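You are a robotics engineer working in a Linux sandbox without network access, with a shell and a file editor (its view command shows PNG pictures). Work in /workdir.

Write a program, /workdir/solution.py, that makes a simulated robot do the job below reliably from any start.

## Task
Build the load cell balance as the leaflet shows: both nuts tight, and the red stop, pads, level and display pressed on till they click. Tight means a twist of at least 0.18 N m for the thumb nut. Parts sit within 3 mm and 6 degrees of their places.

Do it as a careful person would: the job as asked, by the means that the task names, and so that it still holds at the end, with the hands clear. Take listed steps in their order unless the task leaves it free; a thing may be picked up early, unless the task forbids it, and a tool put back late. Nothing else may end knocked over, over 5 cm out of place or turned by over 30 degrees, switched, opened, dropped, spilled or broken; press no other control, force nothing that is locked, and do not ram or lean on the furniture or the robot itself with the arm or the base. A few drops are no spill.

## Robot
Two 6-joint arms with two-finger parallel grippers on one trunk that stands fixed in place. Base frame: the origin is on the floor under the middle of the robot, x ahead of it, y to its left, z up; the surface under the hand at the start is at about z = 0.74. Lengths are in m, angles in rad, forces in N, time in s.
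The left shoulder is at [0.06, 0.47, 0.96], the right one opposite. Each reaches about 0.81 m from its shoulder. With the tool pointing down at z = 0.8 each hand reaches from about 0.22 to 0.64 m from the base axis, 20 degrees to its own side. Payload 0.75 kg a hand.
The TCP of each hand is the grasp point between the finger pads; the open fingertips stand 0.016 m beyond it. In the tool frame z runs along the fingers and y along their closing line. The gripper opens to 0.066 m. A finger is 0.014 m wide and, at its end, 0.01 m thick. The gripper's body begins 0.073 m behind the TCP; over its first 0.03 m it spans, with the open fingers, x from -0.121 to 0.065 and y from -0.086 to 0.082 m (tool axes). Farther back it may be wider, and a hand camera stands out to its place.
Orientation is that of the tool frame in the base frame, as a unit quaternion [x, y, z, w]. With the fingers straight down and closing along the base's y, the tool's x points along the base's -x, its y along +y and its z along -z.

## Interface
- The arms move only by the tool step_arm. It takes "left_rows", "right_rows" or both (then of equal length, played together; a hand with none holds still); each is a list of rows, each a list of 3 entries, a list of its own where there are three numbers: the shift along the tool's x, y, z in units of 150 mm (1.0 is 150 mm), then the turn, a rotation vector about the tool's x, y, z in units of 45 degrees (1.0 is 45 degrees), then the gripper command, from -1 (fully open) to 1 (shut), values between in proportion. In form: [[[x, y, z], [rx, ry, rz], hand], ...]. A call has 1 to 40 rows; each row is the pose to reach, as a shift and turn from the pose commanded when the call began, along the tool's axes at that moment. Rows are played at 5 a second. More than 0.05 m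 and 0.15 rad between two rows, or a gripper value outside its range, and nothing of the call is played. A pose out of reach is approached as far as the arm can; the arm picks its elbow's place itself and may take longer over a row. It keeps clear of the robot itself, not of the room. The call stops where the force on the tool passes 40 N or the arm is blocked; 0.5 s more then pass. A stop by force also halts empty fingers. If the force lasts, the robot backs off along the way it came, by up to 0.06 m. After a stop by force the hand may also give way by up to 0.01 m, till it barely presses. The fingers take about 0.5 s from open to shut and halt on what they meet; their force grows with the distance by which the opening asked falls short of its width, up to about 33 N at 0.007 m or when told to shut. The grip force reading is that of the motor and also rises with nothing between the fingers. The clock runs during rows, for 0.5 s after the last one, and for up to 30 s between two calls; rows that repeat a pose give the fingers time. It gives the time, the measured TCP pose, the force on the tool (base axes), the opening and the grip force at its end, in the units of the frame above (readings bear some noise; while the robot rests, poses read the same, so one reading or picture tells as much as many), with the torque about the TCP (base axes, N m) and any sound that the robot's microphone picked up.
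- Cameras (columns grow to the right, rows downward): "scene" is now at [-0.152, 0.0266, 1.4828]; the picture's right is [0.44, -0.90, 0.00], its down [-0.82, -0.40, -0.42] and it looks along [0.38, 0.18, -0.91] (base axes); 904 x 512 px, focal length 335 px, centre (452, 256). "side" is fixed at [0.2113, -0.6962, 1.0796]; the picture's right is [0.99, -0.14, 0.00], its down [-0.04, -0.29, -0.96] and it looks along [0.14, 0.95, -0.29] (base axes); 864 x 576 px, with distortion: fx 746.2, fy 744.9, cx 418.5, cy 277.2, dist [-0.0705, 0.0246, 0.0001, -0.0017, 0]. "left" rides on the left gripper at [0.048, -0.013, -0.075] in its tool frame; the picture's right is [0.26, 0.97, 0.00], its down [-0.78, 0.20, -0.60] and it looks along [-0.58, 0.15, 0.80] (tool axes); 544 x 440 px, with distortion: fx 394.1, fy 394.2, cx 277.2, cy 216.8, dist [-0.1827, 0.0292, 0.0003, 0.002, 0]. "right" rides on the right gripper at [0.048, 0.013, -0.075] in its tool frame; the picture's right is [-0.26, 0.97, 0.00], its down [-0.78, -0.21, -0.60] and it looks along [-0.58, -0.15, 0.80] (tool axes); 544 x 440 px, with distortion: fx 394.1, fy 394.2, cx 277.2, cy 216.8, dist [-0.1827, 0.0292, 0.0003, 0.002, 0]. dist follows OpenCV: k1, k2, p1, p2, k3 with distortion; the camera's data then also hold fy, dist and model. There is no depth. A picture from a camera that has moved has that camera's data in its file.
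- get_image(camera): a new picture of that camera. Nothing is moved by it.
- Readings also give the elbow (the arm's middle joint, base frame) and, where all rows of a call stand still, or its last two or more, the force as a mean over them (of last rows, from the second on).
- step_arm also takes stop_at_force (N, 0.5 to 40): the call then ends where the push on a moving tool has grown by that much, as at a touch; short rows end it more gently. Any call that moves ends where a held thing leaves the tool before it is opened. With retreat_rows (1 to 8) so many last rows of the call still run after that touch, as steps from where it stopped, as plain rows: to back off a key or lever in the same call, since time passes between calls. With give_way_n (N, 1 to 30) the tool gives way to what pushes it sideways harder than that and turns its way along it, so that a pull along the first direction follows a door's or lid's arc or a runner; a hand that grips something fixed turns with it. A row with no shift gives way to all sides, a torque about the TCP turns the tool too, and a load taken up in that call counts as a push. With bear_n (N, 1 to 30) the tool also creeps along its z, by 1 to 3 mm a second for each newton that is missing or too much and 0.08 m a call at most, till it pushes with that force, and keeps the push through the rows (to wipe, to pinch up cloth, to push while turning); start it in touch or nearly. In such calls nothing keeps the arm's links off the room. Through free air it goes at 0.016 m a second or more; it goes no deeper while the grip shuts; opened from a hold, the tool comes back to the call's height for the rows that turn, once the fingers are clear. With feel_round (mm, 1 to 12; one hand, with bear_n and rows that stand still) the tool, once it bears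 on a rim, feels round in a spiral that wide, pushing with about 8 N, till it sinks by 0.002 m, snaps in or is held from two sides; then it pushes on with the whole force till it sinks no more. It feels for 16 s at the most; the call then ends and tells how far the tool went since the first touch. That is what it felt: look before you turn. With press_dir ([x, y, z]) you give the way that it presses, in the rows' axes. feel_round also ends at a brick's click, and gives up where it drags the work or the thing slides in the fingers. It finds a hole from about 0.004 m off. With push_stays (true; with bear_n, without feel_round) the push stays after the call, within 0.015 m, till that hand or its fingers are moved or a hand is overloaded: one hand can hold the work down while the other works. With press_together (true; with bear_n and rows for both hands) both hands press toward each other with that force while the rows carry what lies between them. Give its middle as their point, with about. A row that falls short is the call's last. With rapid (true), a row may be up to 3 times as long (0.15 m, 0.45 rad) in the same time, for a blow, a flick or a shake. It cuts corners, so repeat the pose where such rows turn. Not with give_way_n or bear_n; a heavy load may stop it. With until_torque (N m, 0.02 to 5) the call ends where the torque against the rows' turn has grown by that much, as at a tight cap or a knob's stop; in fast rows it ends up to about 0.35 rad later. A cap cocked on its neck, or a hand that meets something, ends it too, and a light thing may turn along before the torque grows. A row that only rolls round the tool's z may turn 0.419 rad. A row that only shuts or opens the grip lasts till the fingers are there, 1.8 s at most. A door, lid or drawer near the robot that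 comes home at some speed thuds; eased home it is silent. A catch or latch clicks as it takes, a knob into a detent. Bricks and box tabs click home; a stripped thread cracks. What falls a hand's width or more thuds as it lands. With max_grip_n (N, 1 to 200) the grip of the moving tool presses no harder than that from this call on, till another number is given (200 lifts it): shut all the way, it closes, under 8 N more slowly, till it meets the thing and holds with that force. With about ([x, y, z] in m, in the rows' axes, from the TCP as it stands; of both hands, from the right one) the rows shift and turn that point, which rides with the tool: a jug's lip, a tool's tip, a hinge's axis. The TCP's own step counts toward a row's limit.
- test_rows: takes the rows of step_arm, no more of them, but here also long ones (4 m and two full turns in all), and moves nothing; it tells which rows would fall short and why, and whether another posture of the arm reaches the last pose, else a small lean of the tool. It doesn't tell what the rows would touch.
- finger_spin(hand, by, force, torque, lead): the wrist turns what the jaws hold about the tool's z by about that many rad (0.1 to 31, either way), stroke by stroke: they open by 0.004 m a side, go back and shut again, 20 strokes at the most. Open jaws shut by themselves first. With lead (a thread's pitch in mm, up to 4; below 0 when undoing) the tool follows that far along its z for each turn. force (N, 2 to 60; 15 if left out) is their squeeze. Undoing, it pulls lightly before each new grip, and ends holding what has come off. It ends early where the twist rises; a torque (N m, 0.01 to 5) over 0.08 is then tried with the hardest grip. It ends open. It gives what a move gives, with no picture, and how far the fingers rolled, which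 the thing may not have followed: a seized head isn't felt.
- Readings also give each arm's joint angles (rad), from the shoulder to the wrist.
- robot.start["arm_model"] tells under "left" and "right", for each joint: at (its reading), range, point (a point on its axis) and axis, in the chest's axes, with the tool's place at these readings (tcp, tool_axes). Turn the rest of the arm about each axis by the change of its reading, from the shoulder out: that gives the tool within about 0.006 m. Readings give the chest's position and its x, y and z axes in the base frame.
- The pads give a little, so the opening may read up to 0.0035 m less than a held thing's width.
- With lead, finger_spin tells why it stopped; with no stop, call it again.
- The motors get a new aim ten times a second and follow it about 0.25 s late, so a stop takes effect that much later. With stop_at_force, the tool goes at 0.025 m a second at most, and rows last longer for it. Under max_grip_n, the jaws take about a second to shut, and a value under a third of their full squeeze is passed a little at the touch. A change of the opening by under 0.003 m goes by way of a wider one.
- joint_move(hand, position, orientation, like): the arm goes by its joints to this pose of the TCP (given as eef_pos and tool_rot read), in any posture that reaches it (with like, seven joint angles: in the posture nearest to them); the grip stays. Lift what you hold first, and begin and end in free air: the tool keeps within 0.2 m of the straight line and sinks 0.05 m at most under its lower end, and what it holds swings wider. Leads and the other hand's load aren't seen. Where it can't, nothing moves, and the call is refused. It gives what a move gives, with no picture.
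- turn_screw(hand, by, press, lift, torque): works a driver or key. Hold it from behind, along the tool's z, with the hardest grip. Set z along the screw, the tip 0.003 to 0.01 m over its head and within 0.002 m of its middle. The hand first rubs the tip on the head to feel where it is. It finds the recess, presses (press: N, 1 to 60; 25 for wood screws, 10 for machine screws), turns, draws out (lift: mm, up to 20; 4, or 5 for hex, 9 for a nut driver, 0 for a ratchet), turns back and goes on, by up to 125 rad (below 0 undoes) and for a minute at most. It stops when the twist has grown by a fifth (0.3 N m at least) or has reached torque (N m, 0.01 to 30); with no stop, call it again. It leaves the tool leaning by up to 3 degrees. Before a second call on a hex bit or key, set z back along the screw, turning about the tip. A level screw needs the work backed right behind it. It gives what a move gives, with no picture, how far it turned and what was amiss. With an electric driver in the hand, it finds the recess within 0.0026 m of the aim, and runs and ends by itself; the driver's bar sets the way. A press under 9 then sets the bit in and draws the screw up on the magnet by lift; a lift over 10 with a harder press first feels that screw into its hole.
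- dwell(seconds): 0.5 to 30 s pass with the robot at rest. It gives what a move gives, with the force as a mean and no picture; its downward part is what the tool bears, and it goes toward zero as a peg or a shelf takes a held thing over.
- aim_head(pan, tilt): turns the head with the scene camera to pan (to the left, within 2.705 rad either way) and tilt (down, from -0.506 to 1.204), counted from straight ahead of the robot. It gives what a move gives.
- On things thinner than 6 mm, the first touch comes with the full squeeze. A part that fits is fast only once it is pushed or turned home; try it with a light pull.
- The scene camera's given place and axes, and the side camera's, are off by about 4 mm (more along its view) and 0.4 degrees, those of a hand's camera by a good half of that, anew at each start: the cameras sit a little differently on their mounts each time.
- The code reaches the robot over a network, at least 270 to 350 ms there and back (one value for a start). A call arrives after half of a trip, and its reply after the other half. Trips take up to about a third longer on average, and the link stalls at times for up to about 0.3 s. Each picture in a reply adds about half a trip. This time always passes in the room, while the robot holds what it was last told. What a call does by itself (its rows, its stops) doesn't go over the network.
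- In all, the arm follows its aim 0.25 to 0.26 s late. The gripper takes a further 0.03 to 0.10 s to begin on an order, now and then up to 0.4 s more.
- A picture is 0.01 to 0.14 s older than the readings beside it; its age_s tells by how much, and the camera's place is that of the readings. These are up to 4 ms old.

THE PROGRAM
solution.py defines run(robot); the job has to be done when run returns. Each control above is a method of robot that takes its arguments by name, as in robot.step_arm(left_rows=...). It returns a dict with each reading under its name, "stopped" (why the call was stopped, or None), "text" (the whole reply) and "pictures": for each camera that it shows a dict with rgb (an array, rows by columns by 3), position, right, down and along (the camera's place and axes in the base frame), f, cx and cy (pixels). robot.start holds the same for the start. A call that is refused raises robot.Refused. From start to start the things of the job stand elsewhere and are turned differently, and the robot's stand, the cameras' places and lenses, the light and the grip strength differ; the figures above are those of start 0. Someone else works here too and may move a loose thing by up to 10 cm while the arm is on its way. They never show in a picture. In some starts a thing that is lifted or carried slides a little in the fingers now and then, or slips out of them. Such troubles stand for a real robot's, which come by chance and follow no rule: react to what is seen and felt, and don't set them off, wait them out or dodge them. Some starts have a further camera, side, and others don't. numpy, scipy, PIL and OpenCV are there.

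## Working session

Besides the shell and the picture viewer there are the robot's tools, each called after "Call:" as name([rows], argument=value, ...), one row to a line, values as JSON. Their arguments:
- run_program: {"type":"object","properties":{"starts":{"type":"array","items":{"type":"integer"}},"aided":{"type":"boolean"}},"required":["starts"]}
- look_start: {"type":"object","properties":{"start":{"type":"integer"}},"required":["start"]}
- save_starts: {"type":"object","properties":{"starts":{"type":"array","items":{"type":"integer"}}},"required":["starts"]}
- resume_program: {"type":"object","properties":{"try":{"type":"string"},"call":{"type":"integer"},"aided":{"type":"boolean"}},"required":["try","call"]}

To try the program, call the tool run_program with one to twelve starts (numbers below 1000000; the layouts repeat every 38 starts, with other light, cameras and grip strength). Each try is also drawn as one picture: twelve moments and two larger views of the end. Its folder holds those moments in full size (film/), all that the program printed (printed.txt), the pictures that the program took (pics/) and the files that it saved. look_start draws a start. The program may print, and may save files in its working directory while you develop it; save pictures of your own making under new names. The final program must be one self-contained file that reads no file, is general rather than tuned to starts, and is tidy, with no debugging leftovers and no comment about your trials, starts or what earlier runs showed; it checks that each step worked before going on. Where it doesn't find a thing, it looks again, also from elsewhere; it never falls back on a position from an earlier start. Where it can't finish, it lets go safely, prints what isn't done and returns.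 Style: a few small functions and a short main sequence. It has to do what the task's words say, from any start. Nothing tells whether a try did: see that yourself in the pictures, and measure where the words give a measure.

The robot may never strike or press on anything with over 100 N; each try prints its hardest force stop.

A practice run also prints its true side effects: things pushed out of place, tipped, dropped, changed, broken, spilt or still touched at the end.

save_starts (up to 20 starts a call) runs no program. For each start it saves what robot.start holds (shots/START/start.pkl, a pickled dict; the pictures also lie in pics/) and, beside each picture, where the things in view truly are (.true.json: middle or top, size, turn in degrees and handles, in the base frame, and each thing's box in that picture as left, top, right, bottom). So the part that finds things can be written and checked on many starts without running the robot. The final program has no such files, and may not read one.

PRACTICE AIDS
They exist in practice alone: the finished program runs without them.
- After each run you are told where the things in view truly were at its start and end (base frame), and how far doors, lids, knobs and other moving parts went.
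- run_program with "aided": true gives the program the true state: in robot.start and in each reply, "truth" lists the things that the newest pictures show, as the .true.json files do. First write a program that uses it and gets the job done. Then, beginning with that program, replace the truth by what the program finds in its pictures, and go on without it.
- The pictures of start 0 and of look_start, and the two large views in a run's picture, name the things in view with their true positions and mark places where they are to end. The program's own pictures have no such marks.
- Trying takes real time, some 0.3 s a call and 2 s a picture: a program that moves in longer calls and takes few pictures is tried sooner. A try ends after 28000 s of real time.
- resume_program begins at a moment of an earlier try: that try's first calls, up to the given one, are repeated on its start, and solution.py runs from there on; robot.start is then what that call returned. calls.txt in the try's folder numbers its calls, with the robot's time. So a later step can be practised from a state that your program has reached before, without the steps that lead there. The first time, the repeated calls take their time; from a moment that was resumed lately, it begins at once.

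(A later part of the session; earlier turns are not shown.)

```bash
cd /workdir; cat src/g_survey.py; cat src/i_job.py
```

```text
# ---------------------------------------------------------------- surveying the bench

MAP_POINTS = np.dstack(np.meshgrid(*map(np.arange, MAP_SHAPE[::-1]))) * CELL_SIZE + MAP_CORNER


def from_above(view, image, z):
    """What a picture shows of each cell of the map, at a height."""
    return sample(image, view.project(np.dstack([MAP_POINTS, np.full(MAP_SHAPE, z)])))


def colours_of(view):
    """Masks of the picture by colour, with the green of the bench as the measure."""
    logs = np.log(view.image + 8)
    tint = np.dstack([logs[..., 0] - logs[..., 1], logs[..., 1] - logs[..., 2], logs.mean(2)])
    bench = from_above(view, tint, TABLE).reshape(-1, 3)
    red, yellow, light = np.moveaxis(tint - np.median(bench[(bench[:, 0] < -0.09) & (bench[:, 1] > 0.03)], 0), 2, 0)
    hue, strength = np.degrees(np.arctan2(yellow, red)), np.hypot(red, yellow)

    def hues(low, high, least):
        return (hue > low) & (hue < high) & (strength > least)
    green = (strength < 0.085) & (abs(light + 0.1) < 0.8)
    masks = {"red": hues(-20, 17, 0.45), "orange": hues(17, 46, 0.4), "brass": hues(46, 75, 0.35),
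             "lime": hues(70, 130, 0.15) & (light > 0.15), "blue": hues(-150, -95, 0.3), "grey": strength < 0.33,
             "black": (light < -0.4) & (strength < 0.4), "white": (light > 0.25) & (red < 0.3) & (yellow > -0.3)}
    return {"green": green * view.free, **{name: (mask & ~green) * view.free for name, mask in masks.items()}}


def stencil(bodies, grow):
    """A kernel on the map's grid that covers the bodies' footprint and a margin round it."""
    half = int(max(norm(body[:, :2], axis=1).max() for body in bodies) / CELL_SIZE) + 10
    fine = np.zeros((6 * half + 3,) * 2, np.uint8)
    for body in bodies:
        cv2.fillConvexPoly(fine, cv2.convexHull(np.round(body[:, :2] * 3 / CELL_SIZE + 3 * half + 1).astype(np.int32)), 1)
    near = cv2.distanceTransform(1 - fine, cv2.DIST_L2, 5) * CELL_SIZE / 3 <= grow
    return cv2.resize(near.astype(np.float32), None, fx=1 / 3, fy=1 / 3, interpolation=cv2.INTER_AREA)


def matches(view, colours, kind, ground):
    """The poses on the bench at which a kind of part shows, best first, with their scores."""
    height = kind.bodies[0][:, 2].max()
    layers = [(from_above(view, np.minimum(sum(colours[name] for name in names.split()), 1), TABLE + height / 2), share)
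              for names, share in kind.paint.items()]
    ground, scores = from_above(view, ground, TABLE + height / 2), []
    yaws = [0] if kind.turns == 24 else np.arange(0, 2 * np.pi / kind.turns / kind.guises, np.pi / 30)
    for yaw in yaws:
        bodies = Thing(kind, rz(yaw)).bodies
        inside, ring = stencil(bodies, 0), stencil(bodies, 0.4 * height + 10) - stencil(bodies, 0.4 * height + 3)
        shares = [np.minimum(cv2.filter2D(layer, -1, inside / inside.sum()) / share, 1) for layer, share in layers]
        scores.append(np.prod(shares, 0) * cv2.filter2D(ground, -1, ring / ring.sum()) ** 2)
    score, turn, found = np.max(scores, 0), np.argmax(scores, 0), []
    while score.max() > 0.12 and len(found) < 8:
        cell = np.unravel_index(score.argmax(), MAP_SHAPE)
        found.append((score[cell], at(*MAP_POINTS[cell], TABLE) @ rz(yaws[turn[cell]])))
        cv2.circle(score, cell[::-1], int(4 + norm(kind.corners[:, :2], axis=1).max() / CELL_SIZE), 0, -1)
    return found


def find_base(view):
    colours = colours_of(view)
    fits = [view.fit(plate_shape, pose @ at(z=PLATE_TOP) @ rz(turn), [8, 8, 0.1, 0.001, 0.001, 0.1])
            for score, pose in matches(view, colours, BASE, colours["green"])[:1] if score > 0.4 for turn in (0, np.pi)]
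    if not fits:
        raise Trouble("the base is not to be seen")

    def darkness(fit):
        return -sample(view.image, view.project(apply(fit.pose, prism(BRACKET_RIMS, 0, 4, DARK, np.zeros(3))[:, :3]))[None]).mean()
    pose = max(fits, key=darkness).pose
    return at(*pose[:2, 3], TABLE + PLATE_TOP) @ rz(yaw_of(pose))


def find_parts(bench, view, kinds):
    """The loose parts of these kinds that may show in a picture, with their scores."""
    for thing in bench.built.values():
        for body in thing.bodies:
            view.hide(body, 1)
    colours, unknown = colours_of(view), view.free.copy()
    view.hide(apply(bench.plate, PLATE_BODIES[0]), 1)
    ground = np.maximum.reduce([colours["green"], colours["white"] * (1 - view.free), 1 - unknown])
    colours.update({name: colours[name] * view.free for name in ("white", "grey")})
    for kind in kinds:
        for score, pose in matches(view, colours, kind, ground):
            sightline = (view.pose - pose)[:3, 3]
            raised = at(*sightline * PLATE_TOP / sightline[2]) @ pose
            on_base = (abs((inv(bench.plate) @ raised)[:2, 3]) < PLATE_BODIES[0].max(0)[:2]).all()
            doubts = sum(norm((pose - miss.pose)[:2, 3]) < 20 for miss in bench.misses if miss.kind is kind)
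            if any(norm((pose - arm.shoulder)[:2, 3]) < REACH for arm in bench.arms):
                yield score * 0.6 ** doubts, Thing(kind, raised if on_base else pose)


def find_clutter(bench, view):
    """How high the things that are no part of the job can be at the most."""
    for body in bench.bodies():
        view.hide(body, 2)
    green = colours_of(view)["green"]
    other = cv2.morphologyEx(view.free - green, cv2.MORPH_OPEN, np.ones((2, 2)))
    solid = np.cumprod([from_above(view, other, TABLE + z) > 0.5 for z in range(4, 240, 12)], 0)
    off_bench = np.cumsum(from_above(view, green, TABLE) > 0.5, 1) < 3
    stand = np.clip(1.5 * (STAND - MAP_POINTS[..., 0]), 2, 45)
    return (TABLE + np.where(off_bench, stand, 12 * solid.sum(0))).astype(np.float32)


class Bench:
    """What is known of the bench, and the arms that work at it."""

    def __init__(self, robot):
        self.robot, self.arms = robot, [Arm(robot, "left"), Arm(robot, "right")]
        self.plate, self.clutter = None, np.full(MAP_SHAPE, TABLE, np.float32)
        self.loose, self.built = [], {}
        self.held = None    # a loose thing and its grasp
        self.taken_from = None
        self.arm = None     # the arm that worked last
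        self.misses = []    # things that were not where they seemed to be
        self.snags = []     # poses of a tool at which taking a part failed

    @property
    def to_do(self):
        return [step for step in STEPS if step.name not in self.built]

    def bodies(self, but=None, ahead=0):
        things = [thing for thing in [*self.loose, *self.built.values()] if thing is not but]
        things += [Thing(step.kind, self.seat(step)) for step in self.to_do[:ahead]]
        base = [] if self.plate is None else [apply(self.plate, body) for body in PLATE_BODIES]
        return base + [body for thing in things for body in thing.bodies]

    def seat(self, step):
        if step.host in self.built:
            return self.built[step.host].pose @ step.place
        return next((self.seat(host) for host in STEPS if host.name == step.host), self.plate) @ step.place

    def allow_for_sliding(self, spread):
        """Doubts the arms' poses anew, since they are reckoned from a base that may have slid."""
        for arm in self.arms:
            link = inv(arm.shoulder) @ self.plate
            change = np.array([twist(link @ nudge(step) @ inv(link)) for step in np.diag([1, 1, 0.1, 0, 0, 0.01]) * spread])
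            arm.doubt[12:, 12:] += change.T @ change

    def head_picture(self, pan):
        for arm in self.arms:
            park(self, arm)
        self.robot.aim_head(pan=pan, tilt=0.9)
        return self.robot.get_image(camera="scene")["pictures"]["scene"]

    def views(self, picture):
        """The view from the head, then views from the hands."""
        yield View(picture)
        for arm, (x, y) in itertools.product(self.arms, [(100, 60), (-40, 60), (60, 330)]):
            if arm.calibrated:
                yield view_from(self, arm, self.plate[:3, 3] + (x, arm.sign * y, 0), 130, 0, 230)

    def survey(self, pan, needed):
        """Finds the parts that are still to be mounted, looking on till one of the needed kind shows."""
        picture, found = self.head_picture(pan), []
        if self.plate is None:
            self.plate = find_base(View(picture))
        counts = Counter(step.kind for step in self.to_do)
        for view in self.views(picture):
            found += find_parts(self, view, counts)
            if any(score > 0.35 and thing.kind is needed for score, thing in found):
                break
        known = [thing for thing in self.loose if thing not in self.misses and thing.pose[2, 3] < TABLE + PLATE_TOP + 4]
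        self.loose = []
        for score, match in sorted(found + [(0.2, thing) for thing in known], key=lambda match: -match[0]):
            thing = next((old for old in known if old.kind is match.kind and norm((old.pose - match.pose)[:2, 3]) < 12), match)
            if counts[thing.kind] and all(norm((thing.pose - other.pose)[:2, 3]) > 20 for other in self.loose):
                counts[thing.kind] -= 1
                self.loose.append(thing)
                say("found", thing.kind.name, round(score, 2), thing.pose[:3, 3].round(), round(np.degrees(yaw_of(thing.pose))))
        self.clutter = find_clutter(self, View(picture))


# ---------------------------------------------------------------- the job

@dataclass
class Step:
    name: str
    kind: Kind
    host: str           # the part that it goes on
    place: np.ndarray   # its pose on that part
    depth: float        # how far above its seat it first touches
    clicks: bool = False


TIGHT = 0.18   # N m
ACROSS = rz(-np.pi / 2)
STEPS = [Step("red stop", STOP, "base", at(*PEG), 6, True),
         Step("first spacer", SPACER, "base", at(*STUD) @ ACROSS, 41),
         Step("load cell", CELL, "base", at(*STUD, 11.6) @ ACROSS @ at(53), 30),
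         Step("first nut", NUT, "base", at(*STUD, 34.3), 7.5),
         Step("second spacer", SPACER, "load cell", at(53, 0, 22.7), 28.5),
         Step("carrier", CARRIER, "load cell", at(53, 0, 34.3), 17),
         Step("second nut", NUT, "carrier", at(z=9), 8),
         *[Step("pad %d" % (k + 1), PAD, "carrier", peg, 7, True) for k, peg in enumerate(CARRIER_PEGS)],
         Step("level", LEVEL, "base", at(*RING), 5, True),
         Step("display", DISPLAY, "base", at(*BRACKETS) @ ACROSS, 4, True),
         Step("pan", PAN, "carrier", at(z=22), 6)]


def mount(bench, step, thorough):
    """Takes a part of the step's kind to its seat."""
    for count in range(9):
        plan, grasp = choose(bench, thorough and count < 5)
        say(step.name, plan.kind.name, grasp.arm.side, round(np.degrees(grasp.lean)), grasp.skew, grasp.width, plan.thing.pose[:2, 3].round())
        if approach(bench, plan.thing, grasp):
            pick(bench, plan.thing, grasp)
            _, pose, seated = plan.onward(grasp)
            if pose is None:
                raise Trouble("the %s cannot be set as it is held" % plan.kind.name)
            if seated:
                return fit_on(bench, step, pose)
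            say("staging", pose[:3, 3])
            set_down(bench, pose)
    raise Trouble("the %s cannot be brought to its seat" % step.kind.name)


def free_hand(bench):
    """Takes the working hand up from the work, and sets down what it still holds."""
    arm = bench.arm
    if arm is None or arm.parked:
        return
    if not (bench.held and arm.gap > 1):
        bench.held = None
        arm.grip(max(arm.opening, arm.gap + 12))
    arm.move(at(z=35) @ arm.tool, 8, free=False)
    if bench.held:
        thing, grasp = bench.held
        room = Room(bench, thing)
        spots = [room.best(grasp, thing.kind, spot) for spot in room.free_spots(thing.kind, bench.plate[:2, 3])]
        _, spot = min(spots, key=lambda option: option[0], default=(0, None))
        set_down(bench, bench.taken_from if spot is None else spot)


def do(bench, step, attempt):
    if step.name not in bench.built:
        if attempt or bench.plate is None:
            bench.survey(0.2 + 0.15 * (attempt // 2) * (-1) ** attempt, step.kind)
        for arm in bench.arms:
            if not arm.calibrated:
                calibrate(bench, arm)
        mount(bench, step, attempt < 2)
    if step.kind is PAN:
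        return centre_pan(bench, step)
    confirm(bench, step.name)
    if step.kind is NUT:
        screw(bench, step)


def insist(bench, step):
    """Does a step, beginning anew after each trouble; tells whether it is done."""
    for attempt in range(9):
        try:
            if attempt:
                free_hand(bench)
            do(bench, step, attempt)
            return True
        except Trouble as trouble:
            print("%s: %s" % (step.name, trouble))
    return False


def withdraw(bench):
    for _ in range(3):
        try:
            free_hand(bench)
            for arm in bench.arms:
                park(bench, arm)
            return
        except Trouble as trouble:
            print("withdrawing: %s" % trouble)


def run(robot):
    bench = Bench(robot)
    for arm in bench.arms:
        arm.rest()
    left = [step.name for step in itertools.dropwhile(lambda step: insist(bench, step), STEPS)]
    withdraw(bench)
    print("Not done: " + ", ".join(left) if left else "The balance is built.")
```

```bash
cd /workdir; grep -n "second nut" runs/035_start121/log.txt | head -8; awk '/kept carrier/{f=1} f' runs/035_start121/log.txt | head -60 | cut -c1-200
```

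```text
276:  second nut thumb nut left 0 0 26 [483. 235.]
283:!! second nut: the arm was stopped in row 22 (left hand): the held thing left the tool
292:  second nut thumb nut left 20 0 26 [699. 484.]
294:!! second nut: the thumb nut is not where it seemed to be
303:  second nut thumb nut left 0 0 26 [503. 106.]
305:!! second nut: the thumb nut is not where it seemed to be
314:  second nut thumb nut left 0 0 26 [497. 108.]
316:!! second nut: the thumb nut is not where it seemed to be
kept carrier t=951.6 cpu 73
  second nut thumb nut left 0 0 26 [483. 235.]
  [102] sight 0.87 73 [ 2.4 -0.6 -0.1] [-0.  0.  0.]
  [103] sight 0.89 75 [-0.2  0.3  0.1] [-0.  0. -0.]
  over [  1.67   1.2  -27.01]
  grip 24.6 26 [-0.37 -1.25 -0.74]
  [104] held 0.66 41 [ 1.2 -0.5 -0.2] [-9. -6. -1.]
   stopped: stopped in row 22 (left hand): the held thing left the tool; the commanded pose is now the
!! second nut: the arm was stopped in row 22 (left hand): the held thing left the tool
  found pan 0.98 [ 555. -167.  740.] 0
  found pad 0.96 [306. -38. 740.] 0
  found display 0.95 [534. 280. 740.] -90
  found pad 0.92 [306. 187. 740.] 0
  found level 0.8 [600. 172. 740.] 0
  found pad 0.72 [429. 466. 740.] 0
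  found pad 0.68 [492. 427. 740.] 0
  found thumb nut 0.39 [699. 484. 740.] 0
  second nut thumb nut left 20 0 26 [699. 484.]
  [105] sight 0.28 24 [ 7.2 -1.6 -0. ] [-0. -0. -0.]
!! second nut: the thumb nut is not where it seemed to be
  found pan 0.99 [ 555. -167.  740.] 0
  found display 0.98 [534. 280. 740.] -90
  found pad 0.97 [306. -38. 740.] 0
  found pad 0.93 [306. 187. 740.] 0
  found level 0.93 [600. 172. 740.] 0
  found pad 0.68 [429. 466. 740.] 0
  found pad 0.65 [492. 427. 740.] 0
  found thumb nut 0.54 [503. 106. 754.] 0
  second nut thumb nut left 0 0 26 [503. 106.]
  [106] sight 0.48 40 [-4.8 -2.5 -0.1] [ 0. -0. -0.]
!! second nut: the thumb nut is not where it seemed to be
  found pad 0.98 [306. -38. 740.] 0
  found display 0.98 [534. 280. 740.] -90
  found pan 0.98 [ 555. -167.  740.] 0
  found level 0.94 [600. 172. 740.] 0
  found pad 0.92 [306. 187. 740.] 0
  found pad 0.71 [429. 466. 740.] 0
  found pad 0.67 [492. 427. 740.] 0
  found thumb nut 0.52 [497. 108. 754.] 0
  second nut thumb nut left 0 0 26 [497. 108.]
  [107] sight 0.38 32 [ 0.3 -3.1 -0.3] [-0. -0. -0.]
!! second nut: the thumb nut is not where it seemed to be
  found pan 0.99 [ 555. -167.  740.] 0
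  found pad 0.99 [306. -38. 740.] 0
  found display 0.98 [534. 280. 740.] -90
  found pad 0.96 [429. 466. 740.] 0
  found pad 0.95 [306. 187. 740.] 0
  found level 0.94 [600. 172. 740.] 0
  found pad 0.72 [492. 427. 740.] 0
  found thumb nut 0.32 [705. 484. 740.] 0
  second nut thumb nut left 20 0 26 [705. 484.]
  [108] sight 0.28 24 [ 1.4 -2.   0.1] [0. 0. 0.]
!! second nut: the thumb nut is not where it seemed to be
  found pan 0.98 [ 555. -167.  740.] 0
  found display 0.98 [534. 280. 740.] -90
  found pad 0.97 [429. 466. 740.] 0
  found pad 0.96 [306. -38. 740.] 0
  found pad 0.94 [306. 187. 740.] 0
  found level 0.93 [600. 172. 740.] 0
  found pad 0.82 [492. 427. 740.] 0
```

```bash
cd /workdir; cat src/h_hand.py
```

```text
# ---------------------------------------------------------------- looking closely

LOOSE_SPREAD = [25, 25, 1.2, 0.003, 0.003, 0.3]
HELD_SPREADS = ([1.5, 0.7, 1.0, 0.02, 0.02, 0.02], 12), ([5, 1.5, 5, 0.08, 0.2, 0.05], 45)
BUILT_SPREAD = [1.3, 1.3, 0.6, 0.004, 0.004, 0.025]
PLAY = {NUT: ([2, 2, 2, 0.002, 0.002, 0.002], 18), PAN: ([6, 6, 3, 0.06, 0.06, 0.01], 36)}


def holes_show(view, pose):
    """Above 0 where a load cell at this pose has its holes, below 0 where it has its stud and pins instead."""
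    x, y = np.mgrid[-6:6.1:0.6, -6:6.1:0.6]
    score = 0
    for middle, radius in (-68, 2.5), (-53, 3.5), (-38, 2.5):
        uv = view.project(apply(pose, np.dstack([x + middle, y, np.full_like(x, 22.7)])))
        if sample(view.free, uv).min() > 0.5:
            spot = np.clip(np.hypot(x, y) - radius, -0.5, 0.5)
            score += np.nan_to_num(np.corrcoef(sample(view.image, uv).mean(2).ravel(), spot.ravel())[0, 1]) - 0.74
    return score


def sight(bench, arm, thing, roughly):
    """Corrects the pose of a loose part by a picture from the hand; tells whether it changed much."""
    view, kind = arm.look(), thing.kind
    turns = (-0.2, 0, 0.2) if roughly and kind.turns < 24 else (0,)
    guises = [rz(2 * np.pi * k / kind.guises / kind.turns) for k in range(kind.guises if roughly else 1)]
    fit = max((view.fit(kind.shape, thing.pose @ guise, LOOSE_SPREAD, 60 if roughly else 15, turns) for guise in guises),
              key=lambda fit: quality(fit) + (1000 * holes_show(view, fit.pose) if kind is CELL else 0))
    note("sight", view, kind, fit, thing.pose)
    if fit.share < (0.7 if kind is PAN and roughly else 0.55):
        bench.misses += [thing] * roughly
        raise Trouble("the %s is not where it seemed to be" % kind.name)
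    change = twist(inv(thing.pose) @ fit.pose)
    thing.pose = at(*fit.pose[:3, 3]) @ rz(yaw_of(fit.pose))
    return norm(change[:2]) > 10 or abs(change[5]) > 0.15


def see_held(view, thing, grasp):
    """Corrects how a part lies in the fingers, and marks what it covers.  Of the pan, too little shows."""
    tool, kind = grasp.arm.tool, thing.kind
    thing.pose, pinch = tool @ inv(grasp.hold), tool @ at(*PINCH)
    if kind is not PAN:
        tight, wide = (max((view.fit(kind.shape, thing.pose @ rz(turn), spread, span, axes=pinch) for turn in {0, grasp.skew}),
                           key=quality) for spread, span in HELD_SPREADS)
        fit = wide if quality(wide) > 1.4 * quality(tight) else tight
        note("held" if fit is tight else "held wide", view, kind, fit, thing.pose)
        if fit.share < 0.4:
            raise Trouble("the %s is not to be seen in the fingers" % kind.name)
        thing.pose, grasp.hold, grasp.skew = fit.pose, inv(fit.pose) @ tool, 0
    for body in thing.bodies:
        view.hide(body)


def see_base(bench, arm, view):
    """Corrects the arm's errors by what shows of the base."""
    free = view.free.copy()
    for thing in bench.built.values():
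        for body in thing.bodies:
            view.hide(body)
    fit = max((view.fit(plate_shape, bench.plate, [3, 3, 1.5, 0.005, 0.005, 0.02], span) for span in (0, 18)), key=quality)
    learnt = fit.hits > 15 and arm.learn(view, fit, bench.plate, PLATE_SPREAD)
    note("plate %s" % learnt, view, BASE, fit, bench.plate)
    view.free = free


def see_built(bench, view, name):
    """Corrects the pose of a part of the balance; tells whether it shows where it should."""
    thing, names = bench.built[name], list(bench.built)
    for later in names[names.index(name) + 1:]:
        for body in bench.built[later].bodies:
            view.hide(body)
    spread, widest = PLAY.get(thing.kind, (BUILT_SPREAD, 18))
    fit = max((view.fit(thing.kind.shape, thing.pose, spread, span) for span in (0, widest)), key=quality)
    note("built", view, thing.kind, fit, thing.pose)
    shows = fit.share > 0.5 and fit.hits > 14
    if shows:
        thing.pose = fit.pose
    return shows


# ---------------------------------------------------------------- handling parts

def approach(bench, thing, grasp):
    """Goes to a loose part by sight; tells whether it lies as the grasp expects."""
    arm, back = grasp.arm, 40 + 0.6 * np.ptp(thing.kind.corners[:, 0])
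    call_up(bench, arm)
    arm.opening = OPEN
    travel(bench, arm, thing.pose @ grasp.hold @ at(0.4 * back - 18, 0, -back))
    if sight(bench, arm, thing, True):
        return False
    arm.opening = grasp.opening
    arm.move(thing.pose @ grasp.hold @ at(z=-26), 20)
    return not sight(bench, arm, thing, False)


def pick(bench, thing, grasp):
    arm, tool = grasp.arm, thing.pose @ grasp.hold
    hover = at(z=20) @ tool if grasp.tight else tool @ at(z=-24)
    bench.snags.append(tool)
    if grasp.tight:
        arm.move(at(z=2) @ hover, 6)
    arm.settle(hover, 0.45 if grasp.tight else 2.5)
    say("over", twist(inv(tool) @ arm.tool)[:3])
    if norm((arm.tool - hover)[:3, 3]) < 8:
        arm.move(tool, 6, free=False)
    if (arm.tool - tool)[2, 3] > 5:
        raise Trouble("something is in the way beside the %s" % thing.kind.name)
    arm.settle(tool, 0.8 if thing.kind is NUT else 2)
    arm.grip(0)
    say("grip", arm.gap, grasp.width, twist(inv(tool) @ arm.tool)[:3])
    if not max(1, grasp.width - 4) < arm.gap < grasp.span + 4 + 10 * abs(grasp.skew):
        raise Trouble("the fingers missed the %s" % thing.kind.name)
    bench.snags.pop()
    grasp.hold, arm.clicked = inv(thing.pose) @ arm.tool, False
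    bench.held, bench.taken_from = (thing, grasp), thing.pose
    arm.move(at(z=22) @ arm.tool, 8)
    see_held(arm.look(), thing, grasp)


def open_up(bench):
    grasp = bench.held[1]
    grasp.arm.press(*(2, 1) if grasp.arm.clicked else (0, 0.8))
    grasp.arm.grip(grasp.width + 12)


def let_go(bench):
    arm = bench.arm
    if arm.opening == 0:
        open_up(bench)
    bench.held = None
    arm.move(lifted(arm.tool, 32), 10)


def set_down(bench, spot):
    thing, grasp = bench.held
    arm = grasp.arm
    travel(bench, arm, at(z=20) @ spot @ grasp.hold)
    arm.move(at(z=-4) @ spot @ grasp.hold, 3, free=False)
    thing.pose = spot
    let_go(bench)


def line_up(bench, step, place, rise, inward=0, aside=0):
    """Brings the held part over its seat by sight; gives the tool's pose with the part seated."""
    thing, grasp = bench.held
    arm = grasp.arm
    view = arm.look()
    see_held(view, thing, grasp)
    see_base(bench, arm, view)
    if step.host != "base":
        see_built(bench, view, step.host)
    tool = bench.seat(step) @ place @ grasp.hold
    tool = at(*apply(rz(yaw_of(tool)), (inward + 4 * max(0, grasp.lean) ** 2, aside, 0))) @ tool
    if overlap(Room(bench, thing).known, apply(tool, hand_points(grasp.width))) > 1 or not arm.reaches(tool):
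        raise Trouble("the %s has slid in the fingers" % step.kind.name)
    hover = at(z=step.depth + rise) @ tool
    if norm((hover - arm.tool)[:3, 3]) > 10:
        arm.move(at(z=2) @ hover, 8)
    arm.settle(hover, 0.7 if rise < 4 else 3)
    say("lined", twist(inv(at(z=step.depth + rise) @ tool) @ arm.tool)[:3], arm.q[2])
    return tool


def lower(arm, tool, step, slack):
    """Lowers a part over what holds it; tells whether it got to its seat, or a nut onto its thread."""
    first, last = step.depth - 3, 1 if step.kind in (NUT, PAN) else -4
    for goal in np.linspace(first, last, int((first - last) / 5) + 2):
        if goal == first:
            arm.creep(at(z=goal) @ tool, free=False)
        else:
            arm.move(at(z=goal) @ tool, 3, free=False)
        *beside, height = (arm.tool - tool)[:3, 3]
        say("lower", goal, (arm.tool - tool)[:3, 3], arm.reply[arm.side + "_contact_force"], arm.clicked)
        if height > max(goal + 6, 2.8) or norm(beside) > 3.5:
            return False
    if step.kind is NUT:
        return height < step.depth - 1.2 + slack and norm(beside) < 2.2
    return step.kind is PAN or height < 2.8


def snap_on(arm, tool, step):
    """Lowers a part into its catch and presses harder and harder; tells whether it clicked."""
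    arm.creep(at(z=step.depth - 3) @ tool, free=False)
    say("lower", step.depth - 3, (arm.tool - tool)[:3, 3], arm.reply[arm.side + "_contact_force"], arm.clicked)
    if (arm.tool - tool)[2, 3] < step.depth - 1.5:
        arm.move(at(z=-1) @ tool, 3, free=False)
        say("lower", -1, (arm.tool - tool)[:3, 3], arm.reply[arm.side + "_contact_force"], arm.clicked)
    for force in 4, 8, 13, 18, 24:
        if arm.clicked or (force > 10 and (arm.tool - tool)[2, 3] > 2.8):
            break
        arm.press(force)
        say("press", force, (arm.tool - tool)[:3, 3], arm.reply[arm.side + "_contact_force"], arm.clicked)
    return arm.clicked


def insert(bench, step, place):
    """Lines the held part up and lowers it, trying round its seat if it does not go on."""
    arm = bench.arm
    line_up(bench, step, place, 10)
    for count, shift in enumerate([(0.2, 0), (0.9, 0), (-0.8, 0), (0.2, 1.1), (0.2, -1.1), (1.9, 0)]):
        tool = line_up(bench, step, place, 3, *shift)
        try:
            home = snap_on(arm, tool, step) if step.clicks else lower(arm, tool, step, min(0.35 * count, 1.4))
        except Blocked:
            home = step.clicks and arm.clicked
        if home:
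            if step.kind is NUT:
                arm.roll(min(arm.q[5] + 1.5, 2.9), 0.2, until_torque=0.15)
            open_up(bench)
            if arm.clicked or not step.clicks:
                return
            arm.relax()
            arm.grip(0)
        arm.move(at(z=step.depth + 10) @ tool, 6)
    raise Trouble("the %s does not go on" % step.name)


def fit_on(bench, step, pose):
    """Sets the held part on its seat, turned as the pose has it; a nut also gets its first turn."""
    thing, grasp = bench.held
    arm, place = grasp.arm, inv(bench.seat(step)) @ pose
    travel(bench, arm, at(z=step.depth + 10) @ pose @ grasp.hold @ at(z=-30))
    try:
        insert(bench, step, place)
        let_go(bench)
    finally:
        if arm.clicked if step.clicks else not (bench.held and arm.gap > 1):
            thing.pose = bench.seat(step) @ place @ at(z=5 * (step.kind is NUT))
            bench.built[step.name], bench.held = thing, None
            bench.loose.remove(thing)
        bench.allow_for_sliding(0.5)


def confirm(bench, name):
    """Checks by sight that a part sits on its seat."""
    arm = bench.arm
    for side in None, 0, 70, -70:
        view = arm.look() if side is None else view_from(bench, arm, bench.built[name].pose[:3, 3], 60, side, 170)
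        see_base(bench, arm, view)
        if see_built(bench, view, name):
            return
    del bench.built[name]
    raise Trouble("the %s is not to be seen on its seat" % name)


def push_pan(bench, seat, offset):
    """Straddles the pan's rim where it ought to be, and brings it there by nearly shutting the fingers."""
    heading = np.arctan2(offset[1], offset[0])
    goal = at(*seat[:3, 3] + (0, 0, 3)) @ rz(heading) @ at(-1.2)
    options = [(grasp, goal @ turn @ grasp.hold) for grasp in grasps(bench.arms, PAN) for turn in QUARTERS[1::2]]
    grasp, tool = min(options, key=lambda option: option[0].arm.strain(at(z=20) @ option[1]) + 4 * option[0].lean ** 2
                      + (option[0].arm is not bench.arm))
    arm = grasp.arm
    call_up(bench, arm)
    arm.opening = 20 + 2 * norm(offset)
    travel(bench, arm, lifted(tool, 28))
    see_base(bench, arm, arm.look())
    arm.move(lifted(tool, 16), 6)
    arm.settle(lifted(tool, 15), 1.5)
    arm.move(tool, 5)
    if (arm.tool - tool)[2, 3] < 6:
        arm.settle(tool, 0.8)
        arm.grip(5)
        say("pushed", arm.side, grasp.lean, (arm.tool - tool)[:3, 3], arm.gap)
        arm.grip(16)
    arm.move(lifted(arm.tool, 30), 8)


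def centre_pan(bench, step):
    """Looks down on the pan, and pushes it by its rim till it has dropped over the pads."""
    pan, seat, shows = bench.built[step.name], bench.seat(step), False
    for side in 0, 0, 40, -40, 0, 40, -40:
        arm = bench.arm
        arm.opening = OPEN
        view = view_from(bench, arm, apply(seat, (0, 0, 26)), 20, side, 240)
        see_base(bench, arm, view)
        if see_built(bench, view, step.name):
            *offset, height = apply(pan.pose, (0, 0, 13)) - apply(seat, (0, 0, 13))
            say("pan off", np.array(offset), height, np.degrees(np.arccos(pan.pose[2, 2])), true("round pan"), true("carrier"))
            if norm(offset) < 1.8 and height < 0.8:
                return
            push_pan(bench, seat, offset)
            shows = True
    if not shows:
        del bench.built[step.name]
    raise Trouble("the pan does not sit on the pads")


# ---------------------------------------------------------------- screwing

def regrip(bench, name, hold, angle):
    """Opens the fingers round a nut, rolls the wrist back to an angle and shuts them again by sight."""
    arm, nut = bench.arm, bench.built[name]
    arm.relax()
    arm.grip(42)
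    arm.roll(angle, 0.41)
    if not see_built(bench, arm.look(), name):
        raise Trouble("the %s is not to be seen between the fingers" % name)
    tool = at(*nut.pose[:3, 3]) @ hold
    tool = tool @ rz(angle - arm.solve(tool)[5])
    arm.settle(tool, 0.8)
    for _ in range(2):
        arm.relax()
        if norm((arm.tool - tool)[:3, 3]) < 2.5:
            break
        arm.settle(tool, 0.8)
    arm.grip(0)
    say("regrip", (arm.tool - tool)[:3, 3], nut.pose[:3, 3], arm.gap, true("thumb nut"), true("base"))
    if abs(arm.gap - 24.7) > 2:
        raise Trouble("the fingers missed the %s" % name)


def run_down(bench, name, hold, middle, reach):
    """Turns a nut stroke by stroke till it is snug."""
    for _ in range(int(30 / reach)):
        regrip(bench, name, hold, middle - reach)
        if "torque" in bench.arm.roll(middle + reach, 0.25, until_torque=0.11):
            return


def tighten(bench, name, hold, middle):
    """Gives a snug nut short efforts; tells whether it stood fast against the twist that is asked."""
    arm, efforts, heights = bench.arm, [], []
    for count in range(10):
        start = middle - 0.35 - 0.13 * (count % 3)
        regrip(bench, name, hold, start)
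        heights.append(bench.built[name].pose[2, 3])
        efforts.append(max(0 if arm.roll(start + angle, 0.025) else (arm.command - arm.q)[5] * STIFFNESS[5]
                           for angle in (0.25, 0.45, 0.65, 0.85)))
        say("effort", efforts[-1], arm.reply[arm.side + "_torque"], arm.gap)
        if max(efforts) < 0.1:
            return False
    say("tightened", np.array(heights) - heights[0])
    return sum(effort >= TIGHT for effort in efforts) >= 4 and np.mean(heights[:3]) - np.mean(heights[-3:]) < 0.45


def screw(bench, step):
    """Runs a nut down its stud and tightens it."""
    nut = bench.built[step.name]
    room = Room(bench, nut)
    options = [(*room.best(grasp, NUT, nut.pose), grasp) for grasp in grasps([bench.arm], NUT)]
    _, pose, grasp = min(options, key=lambda option: option[0] + 100 * option[2].lean ** 2)
    arm, tool = grasp.arm, pose @ grasp.hold
    hold, middle = at(*-pose[:3, 3]) @ tool, arm.solve(tool)[5]
    reach = np.interp(abs(grasp.lean), [0.04, 0.09, 0.2], [2.6, 1.4, 0.9])
    say("screw", np.degrees(grasp.lean), middle, reach, arm.solve(tool))
    arm.opening = 42
    travel(bench, arm, at(z=12) @ tool)
    for _ in range(4):
        run_down(bench, step.name, hold, middle, reach)
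        if tighten(bench, step.name, hold, middle):
            break
    else:
        raise Trouble("the %s does not get tight" % step.name)
    bench.held = nut, grasp
    let_go(bench)
    bench.allow_for_sliding(3)
    confirm(bench, step.name)
    say("screwed", nut.pose[:3, 3], true("thumb nut"), true("base"), true("load cell"))
```

```bash
cd /workdir; cat src/a_geom.py src/b_vision.py src/c_parts.py
```

```text
"""Builds the load cell balance.  Lengths are in mm; a pose is a 4 x 4 matrix."""
import itertools
import re
from collections import Counter
from dataclasses import dataclass, replace
from functools import cached_property, lru_cache

import cv2
import numpy as np
from numpy.linalg import inv, norm
from scipy.spatial.transform import Rotation

TABLE = 740.0


class Trouble(Exception):
    """A step did not work."""


class Blocked(Trouble):
    """A move was stopped by what the hand met."""


# ---------------------------------------------------------------- poses

def frame(rotation, place):
    pose = np.eye(4)
    pose[:3, :3], pose[:3, 3] = rotation, place
    return pose


def at(x=0, y=0, z=0):
    return frame(np.eye(3), (x, y, z))


def nudge(shift_and_turn):
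    v = np.asarray(shift_and_turn, float)
    return frame(cv2.Rodrigues(v[3:])[0], v[:3])


def twist(pose):
    return np.concatenate([pose[:3, 3], Rotation.from_matrix(pose[:3, :3]).as_rotvec()])


def rx(angle):
    return nudge([0, 0, 0, angle, 0, 0])


def ry(angle):
    c, s = np.cos(angle), np.sin(angle)
    return np.array([[c, 0, s, 0], [0, 1, 0, 0], [-s, 0, c, 0], [0, 0, 0, 1]])


def rz(angle):
    c, s = np.cos(angle), np.sin(angle)
    return np.array([[c, -s, 0, 0], [s, c, 0, 0], [0, 0, 1, 0], [0, 0, 0, 1]])


def apply(pose, points):
    return np.asarray(points, float) @ pose[:3, :3].T + pose[:3, 3]


def yaw_of(pose):
    return np.arctan2(pose[1, 0], pose[0, 0])


def lifted(tool, height):
    """The tool raised square to its closing line, so that open fingers slide off what lies between them."""
    return at(*height * ((0, 0, 1) - tool[2, 1] * tool[:3, 1])) @ tool


def between(a, b, share):
    """The pose a share of the way along the straight line from a to b."""
    return a @ nudge(share * twist(inv(a) @ b))


# ---------------------------------------------------------------- fitting outlines to pictures

def sample(image, uv):
    uv = np.asarray(uv, np.float32)
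    return cv2.remap(image, uv[..., 0], uv[..., 1], cv2.INTER_LINEAR)


class View:
    """A picture with its camera; `free` marks the pixels that nothing known stands before."""

    def __init__(self, picture):
        self.image = cv2.GaussianBlur(picture["rgb"].astype(np.float32), (0, 0), 0.7)
        self.focal = np.array([picture["f"], picture.get("fy", picture["f"])])
        self.centre = np.array([picture["cx"], picture["cy"]])
        self.dist = np.array(picture.get("dist", np.zeros(5)), float)
        axes = Rotation.from_matrix(np.c_[picture["right"], picture["down"], picture["along"]])
        self.pose = frame(axes.as_matrix(), 1000 * np.array(picture["position"]))
        self.free = np.pad(np.ones(np.array(self.image.shape[:2]) - 6, np.float32), 3)

    def pixels(self, seen):
        """Where points given in the camera's frame show in the picture."""
        x, y = np.moveaxis(seen[..., :2] / np.maximum(seen[..., 2:], 1), -1, 0)
        k1, k2, p1, p2, k3 = self.dist
        r = np.minimum(x * x + y * y, 2)
        gain = 1 + r * (k1 + r * (k2 + r * k3))
        bent = [x * gain + 2 * p1 * x * y + p2 * (r + 2 * x * x), y * gain + 2 * p2 * x * y + p1 * (r + 2 * y * y)]
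        return np.stack(bent, -1) * self.focal + self.centre

    def project(self, points):
        return self.pixels(apply(inv(self.pose), points))

    def hide(self, points, rim=3):
        """Marks what the convex body with these corners covers."""
        points = np.asarray(points)
        uv = self.project((points[:, None] + points[None]).reshape(-1, 3) / 2)
        hull = cv2.convexHull(np.clip(uv, -3000, 3000).round().astype(np.int32))
        cv2.fillConvexPoly(self.free, hull, 0)
        cv2.polylines(self.free, [hull], True, 0, 2 * rim + 1)

    def outline(self, shape, seen):
        """The shape's edge points, their pixels, outward normals and colours, and which show."""
        edges = shape(inv(seen)[:3, 3])
        points = apply(seen, edges[:, :3])
        uv = self.pixels(points)
        along, out = (self.pixels(points + 0.1 * edges[:, k:k + 3] @ seen[:3, :3].T) - uv for k in (3, 6))
        normal = along[:, ::-1] * (1, -1) / (norm(along, axis=1)[:, None] + 1e-9)
        normal *= np.where((normal * out).sum(1) < 0, -1, 1)[:, None]
        shows = (points[:, 2] > 20) & (sample(self.free, uv[None])[0] > 0.5)
        return edges[:, :3], uv, normal, edges[:, 9:], shows

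    def edge_offsets(self, uv, normal, colours, reach):
        """How far along each normal the nearest strong edge lies, and how much it counts."""
        steps = np.arange(-reach - 2, reach + 2.1, 0.5)
        line = uv[:, None] + steps[None, :, None] * normal[:, None]
        rgb = sample(self.image, line)
        value, light = (rgb * colours[:, None, :3]).sum(2), rgb.mean(2)
        drop = np.maximum(value[:, :-4] - value[:, 4:], colours[:, 3:] * (light[:, :-4] - light[:, 4:]))
        contrast = drop / ((light[:, :-4] + light[:, 4:]) / 2 + 25) * (sample(self.free, line)[:, 2:-2] > 0.5)
        before, here, after = drop[:, :-2], drop[:, 1:-1], drop[:, 2:]
        contrast = contrast[:, 1:-1] * ((here >= before) & (here > after))
        best = (np.minimum(contrast, 0.5) * np.exp(-0.5 * (steps[3:-3] / reach) ** 2)).argmax(1)
        offset = steps[3:-3] + 0.25 * (before - after) / np.minimum(before - 2 * here + after, -1e-6)
        each = np.arange(len(uv)), best
        return np.clip(offset[each], -reach - 2, reach + 2), np.clip((contrast[each] - 0.05) / 0.1, 0, 1)

    def refine(self, shape, seen, prior, trust, reaches):
        """Draws the shape onto the picture's edges, held near the prior pose by `trust`."""
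        for reach in reaches:
            points, uv, normal, colours, shows = self.outline(shape, seen)
            if shows.sum() < 8:
                return Fit(self.pose @ seen, 0, len(uv), np.zeros((6, 6)))
            points, uv, normal = points[shows], uv[shows], normal[shows]
            offset, strength = self.edge_offsets(uv, normal, colours[shows], reach)
            steps = np.diag([1e-2] * 3 + [1e-5] * 3)
            slopes = np.array([((self.pixels(apply(seen @ nudge(s), points)) - uv) * normal).sum(1) / s.sum()
                               for s in steps])
            for k in range(1, 6):
                miss = offset + ((uv - self.pixels(apply(seen, points))) * normal).sum(1)
                width = max(0.6, reach * 0.6 ** k)
                weighted = slopes * strength / (1 + (miss / width) ** 2) ** 2 / max(width, 1) ** 2
                pull = weighted @ miss - trust @ twist(inv(prior) @ seen)
                seen = seen @ nudge(np.linalg.solve(weighted @ slopes.T + trust, pull))
        hits = ((abs(miss) < 1.2) & (strength > 0.2)).sum()
        return Fit(self.pose @ seen, hits, len(miss) - hits, weighted @ slopes.T)

    def shifts(self, shape, seen, span, count=3):
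        """The shifts within `span` pixels that lay the shape's outline best on edges."""
        _, uv, normal, colours, _ = self.outline(shape, seen)
        soft, edge = cv2.GaussianBlur(np.log(self.image + 20), (0, 0), 2.5), 2 * span
        slope = np.dstack([cv2.Sobel(soft, -1, 1, 0), cv2.Sobel(soft, -1, 0, 1)]) / 8 * self.free[..., None]
        slope = np.pad(slope, ((edge, edge), (edge, edge), (0, 0)))
        near = ((uv > -span) & (uv < np.array(self.free.shape[::-1]) + span - 1)).all(1)
        score = np.zeros((2 * span // 3 + 1,) * 2, np.float32)
        for (u, v), n, c in zip(uv[near].round().astype(int) + span, normal[near], colours[near]):
            drop, other = (slope[v:v + edge + 1:3, u:u + edge + 1:3] @ -np.outer(n, mix).ravel() for mix in (c[:3], [c[3] / 3] * 3))
            score += np.clip(np.maximum(drop, other) / 2 if c[3] else drop, -0.02, 0.07)
        peaks = np.argwhere(score == cv2.dilate(score, np.ones((5, 5))))
        return sorted(3.0 * peaks[:, ::-1] - span, key=lambda s: -score[tuple(((s[::-1] + span) / 3).astype(int))])[:count]

    def fit(self, shape, pose, spread, span=0, turns=(0,), axes=None):
        """Finds the shape near a pose, known to within `spread` along and about its own or other axes."""
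        link = np.eye(4) if axes is None else inv(axes) @ pose
        change = np.array([twist(link @ nudge(step) @ inv(link)) * 1e4 for step in np.eye(6) / 1e4]) / spread
        prior, trust = inv(self.pose) @ pose, change @ change.T
        if not span:
            return self.refine(shape, prior, prior, trust, (6, 4, 3, 2))
        fits = []
        for seen in (prior @ rz(turn) for turn in turns):
            steps = np.diag([1] * 3 + [1e-3] * 3)
            slopes = np.array([(self.pixels((seen @ nudge(s))[:3, 3]) - self.pixels(seen[:3, 3])) / s.sum() for s in steps])
            gain = inv(trust) @ slopes @ inv(slopes.T @ inv(trust) @ slopes + np.eye(2))
            fits += [self.refine(shape, seen @ nudge(gain @ shift), prior, trust, (12, 8, 5, 3, 2))
                     for shift in self.shifts(shape, seen, span)]
        return max(fits, key=quality)


@dataclass
class Fit:
    pose: np.ndarray
    hits: int               # the outline's visible points that lie on an edge
    misses: int             # and those that do not
    sharpness: np.ndarray   # inverse covariance of the pose, by the picture alone

    @property
    def share(self):
        return self.hits / (self.hits + self.misses)


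def quality(fit):
    return fit.share * fit.hits


# ---------------------------------------------------------------- the shapes of things
# An edge point is a row: place, direction, outward direction, and the mix of R, G, B that is
# greater inside than outside; after it, above 0 where brighter will also do, below 0 where darker will.

BRIGHT, DARK, EITHER = (0.5, 0.2, 0.3, 0), (-0.33, -0.33, -0.33, 0), (0.33, 0.33, 0.33, -1)
RED, BLUE, WARM, LIME = (1, -1, 0, 0), (-0.5, -0.5, 1, 0), (1, -0.4, -0.6, 0), (0, 0.8, -1, 0)


def polygon(corners, step=2.0):
    """Points and outward normals along a polygon given anticlockwise."""
    corners, rows = np.array(corners, float), []
    for a, b in zip(corners, np.roll(corners, -1, 0)):
        length = norm(b - a)
        x, y = (b - a) / length
        rows += [[*(a + s * np.array([x, y])), y, -x] for s in np.linspace(1.2, length - 1.2, max(2, int(length / step)))]
    return np.array(rows)


def rectangle(length, width, x=0, step=2.0):
    return polygon(np.array([(-1, -1), (1, -1), (1, 1), (-1, 1)]) * (length / 2, width / 2) + (x, 0), step)


def circle(radius, x=0, y=0, count=32):
    """A negative radius makes a hole."""
    angles = np.arange(count) * 2 * np.pi / count
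    out = np.c_[np.cos(angles), np.sin(angles)]
    return np.c_[radius * out + (x, y), out]


def flat(line, z, colour):
    zero = np.zeros(len(line))
    return np.c_[line[:, :2], z + zero, -line[:, 3], line[:, 2], zero, line[:, 2:], zero, np.tile(colour, (len(line), 1))]


def prism(line, low, high, colour, eye):
    """The level edges of an upright body that bound it as seen from the eye."""
    facing = ((eye[:2] - line[:, :2]) * line[:, 2:]).sum(1) > 0
    top, foot = flat(line[facing != (eye[2] > high)], high, colour), flat(line[facing != (eye[2] < low)], low, colour)
    top[:, 8], foot[:, 8] = 1, -1
    return np.vstack([top, foot])


def cylinder(radius, low, high, colour, eye, x=0, y=0, count=32):
    towards = eye[:2] - (x, y)
    angles = np.arctan2(*towards[::-1]) + np.array([-1, 1]) * np.arccos(min(1, radius / norm(towards)))
    flanks = [[x + radius * np.cos(a), y + radius * np.sin(a), z, 0, 0, 1, np.cos(a), np.sin(a), 0, *colour]
              for a in angles for z in np.arange(low + 1.5, high - 1, 3)]
    return np.vstack([prism(circle(radius, x, y, count), low, high, colour, eye), *flanks])


PLATE_TOP = 14.0
STUD, PEG, RING, BRACKETS = (22.1, 83.1), (22.1, -22.9), (-54.8, -94.9), (-53.8, 70.2)
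BRACKET = np.array([(21.6, 12.1), (21.6, 35.6), (-21.6, 35.6), (-21.6, 12.1),
                    (-18.6, 12.1), (-18.6, 32.6), (18.6, 32.6), (18.6, 12.1)])
PLATE_RIM = flat(rectangle(169.5, 249.5, step=5), -1.2, BRIGHT)
BRACKET_RIMS = np.vstack([polygon(side * BRACKET + BRACKETS, 3) for side in (1, -1)])


def plate_shape(eye):
    """The base, from the middle of its top face."""
    return np.vstack([PLATE_RIM, prism(BRACKET_RIMS, 0, 4.1, DARK, eye),
                      prism(circle(14.5, *RING), 0, 4.6, DARK, eye), prism(circle(-11.4, *RING), 0, 4.6, DARK, eye)])


FINGERTIP = 16.0


def finger_shape(gap):
    """The edges that a hand's camera sees of its fingers, in the tool's frame."""
    lines = [((-1.6, -0.35, 15.9), (8.1, -0.35, 15.9), (0, -1, 0.3), 8),
             ((-1.6, -0.35, 15.9), (-19.3, 4.5, -34.1), (0, -1, 0), 20),
             ((8.1, 2.3, 15.9), (14.3, 14.8, -14.1), (1, 0, 1), 16)]
    rows = np.array([[*point, *np.subtract(b, a) / norm(np.subtract(b, a)), *out]
                     for a, b, out, count in lines for point in np.linspace(a, b, count + 2)[1:-1]])
    rows[:, 1] += gap / 2
    rows = np.vstack([rows, rows * ((1, -1, 1) * 3)])
    return lambda eye: np.c_[rows, np.tile(DARK, (len(rows), 1))]


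BLADE = np.array([(-1.6, -0.4, 15.9), (8.1, -0.4, 15.9), (8.1, 2.3, 15.9), (-23.2, 5.5, -45), (-23.2, 27, -45),
                  (20.7, 3, -45), (20.7, 27.6, -45)])
KNUCKLE = np.array([(x, y, z) for x, z in ((24.8, -38), (0, -45), (20, -62)) for y in (4.5, 30)])


def finger_bodies(gap):
    return [(body + (0, gap / 2, 0)) * (1, side, 1) for body in (BLADE, KNUCKLE) for side in (1, -1)]


def block(length, width, height, x=0, y=0):
    return np.array(list(itertools.product((x - length / 2, x + length / 2), (y - width / 2, y + width / 2), (0, height))))


def drum(radius, height, x=0, y=0):
    return np.array([(*point, z) for point in circle(radius * 1.04, x, y, 12)[:, :2] for z in (0, height)])


def holes(x, z, radii, colour):
    """The stud's hole at x and the pins' holes beside it."""
    return np.vstack([flat(circle(radii[abs(k)], x + 15 * k, 0, 14), z, colour) for k in (-1, 0, 1)])


def grip(width, x=0, z=9, yaw=0):
    """Where the fingers pinch a part, and how wide it is there."""
    return rz(yaw) @ at(x, 0, z), width


@dataclass(eq=False)
class Kind:
    """A kind of part.  Its frame lies in the middle of its foot, with x along it."""
    name: str
    bodies: list        # convex bodies that hold it
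    shape: object       # eye -> edge points
    grips: list
    paint: dict         # colours -> the share of its footprint that they cover from afar
    turns: int = 24     # how many ways round it fits
    guises: int = 1     # how many more ways round it looks alike from afar

    @property
    def corners(self):
        return np.vstack(self.bodies)

    @property
    def headings(self):
        return [rz(k * np.pi / 12) for k in range(0, 24 // self.turns, 2)]

    @cached_property
    def sole(self):
        """Points all over its underside."""
        feet = [body[body[:, 2] == 0] for body in self.bodies]
        return np.unique([(a + share * (b - a)).round() for foot in feet for a, b in itertools.combinations(foot, 2)
                          for share in np.linspace(0, 1, int(norm(b - a) / 15) + 2)], axis=0)


QUARTERS = [rz(k * np.pi / 2) for k in range(4)]
CROSS = polygon([apply(turn, (x, y, 0))[:2] for turn in QUARTERS for x, y in ((55, -12), (55, 12), (12, 12))], 3)
CARRIER_PEGS = [turn @ at(46, 0, 9) for turn in QUARTERS]
SPACER_TOP = np.vstack([flat(rectangle(46, 26), 11.8, BLUE), holes(0, 11.6, (3.9, 2.9), (0, 0, -1, 0))])
NUT_RIM, NUT_BORE = circle(12.75, count=48), flat(circle(3.7, count=16), 13.7, (-1, 0.4, 0.6, -0.5))
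CELL_TOP = np.vstack([flat(rectangle(152, 28, step=3), 22.6, EITHER), flat(rectangle(42, 21.5, step=3), 22.9, EITHER),
                      holes(-53, 22.7, (3.5, 2.5), DARK)])
CARRIER_TOP = np.vstack([holes(0, 8.7, (3.7, 2.7), DARK),
                         *[flat(circle(2.7, *peg[:2, 3], 12), 15.4, BRIGHT) for peg in CARRIER_PEGS]])
DISPLAY_TOP = np.vstack([flat(rectangle(40, 22, -8), 21.4, BRIGHT), flat(circle(5.5, 22, 0, 20), 22, RED)])
PAN_RIM, PAN_FLOOR = flat(circle(66, count=120), 26, EITHER), flat(circle(59.2, count=80), 8, BRIGHT)


def nut_shape(eye):
    rim = prism(NUT_RIM, 4.4, 14, WARM, eye)
    rim[rim[:, 2] == 14, -1] = 0.5   # glare can turn its top white
    return np.vstack([rim, flat(NUT_RIM[NUT_RIM[:, 2:] @ eye[:2] > 13], 14, EITHER), NUT_BORE])


def pan_shape(eye):
    return np.vstack([PAN_RIM, PAN_FLOOR[PAN_FLOOR[:, 6:8] @ eye[:2] < 56 + 0.3 * eye[2]]])


STOP = Kind("red stop", [drum(8, 12)], lambda eye: cylinder(7.85, 0.5, 10.5, RED, eye), [grip(16)], {"red": 1})
SPACER = Kind("spacer", [block(46, 26, 12)], lambda eye: SPACER_TOP, [grip(26), grip(46, yaw=np.pi / 2)], {"blue": 1}, 2)
CELL = Kind("load cell", [block(152, 28, 23), block(34, 6, 43, 53), drum(3, 51, 53)], lambda eye: CELL_TOP,
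            [grip(28, x, 12, yaw) for x in (-10, 10) for yaw in (0, np.pi)], {"grey white": 1, "white": 0.15}, 1, 2)
NUT = Kind("thumb nut", [drum(13, 14)], nut_shape, [grip(26, z=10.5)], {"brass": 1})
CARRIER = Kind("carrier", [block(110, 24, 9), block(24, 110, 9), *[drum(3, 16, *peg[:2, 3]) for peg in CARRIER_PEGS]],
               lambda eye: np.vstack([prism(CROSS, 0.3, 8.7, DARK, eye), CARRIER_TOP]),
               [grip(24, -25, 8, yaw) for yaw in (0, np.pi / 2)], {"black": 1}, 2, 2)
PAD = Kind("pad", [drum(7, 19)], lambda eye: cylinder(6.85, 0.5, 18, WARM, eye), [grip(14, z=11)], {"orange": 1})
LEVEL = Kind("level", [drum(11, 16)], lambda eye: np.vstack([cylinder(11, 0.5, 15, EITHER, eye), flat(circle(9), 16, LIME)]),
             [grip(22, z=13)], {"white lime": 1, "lime": 0.15})
DISPLAY = Kind("display", [block(64, 36, 22)], lambda eye: np.vstack([prism(rectangle(64, 36), 0.5, 20, DARK, eye), DISPLAY_TOP]),
               [grip(64 if k % 2 else 36, 0, 13, k * np.pi / 2) for k in range(4)],
               {"black grey white red lime": 1, "black": 0.3, "white lime": 0.1, "red": 0.01}, 1, 2)
PAN = Kind("pan", [drum(66, 26)], pan_shape, [(at(0, side * 62.5, 18) @ rx(-side * 0.25), 2) for side in (1, -1)],
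           {"grey white": 1})
BASE = Kind("base", [block(170, 250, PLATE_TOP)], plate_shape, [], {"white": 1}, 1, 2)
PLATE_BODIES = [block(170, 250, 0), drum(3, 41, *STUD), block(4, 34, 19, *STUD), drum(3, 6, *PEG),
                drum(14.5, 5, *RING), block(43, 71, 4, *BRACKETS)]


@dataclass(eq=False)
class Thing:
    kind: Kind
    pose: np.ndarray

    @property
    def bodies(self):
        return [apply(self.pose, body) for body in self.kind.bodies]


@lru_cache
def hand_points(gap):
    """Points on the side of a gripper that faces its work."""
    fingers = [(x * (7.5 + 20 * back), side * (gap / 2 + y * (10 + 16 * back)), FINGERTIP - 61 * back)
               for back in np.linspace(0, 1, 6) for x in (-1, 0, 1) for y in (0, 0.5, 1) for side in (1, -1)]
    slabs = [(-30, 30, 87, -70), (40, 67, 25, -66), (-122, -40, 27, -85)]
    return np.array(fingers + [(x, y, z) for x0, x1, wide, z in slabs for x in np.linspace(x0, x1, 7)
                               for y in np.linspace(-wide, wide, wide // 7 + 1)])
```

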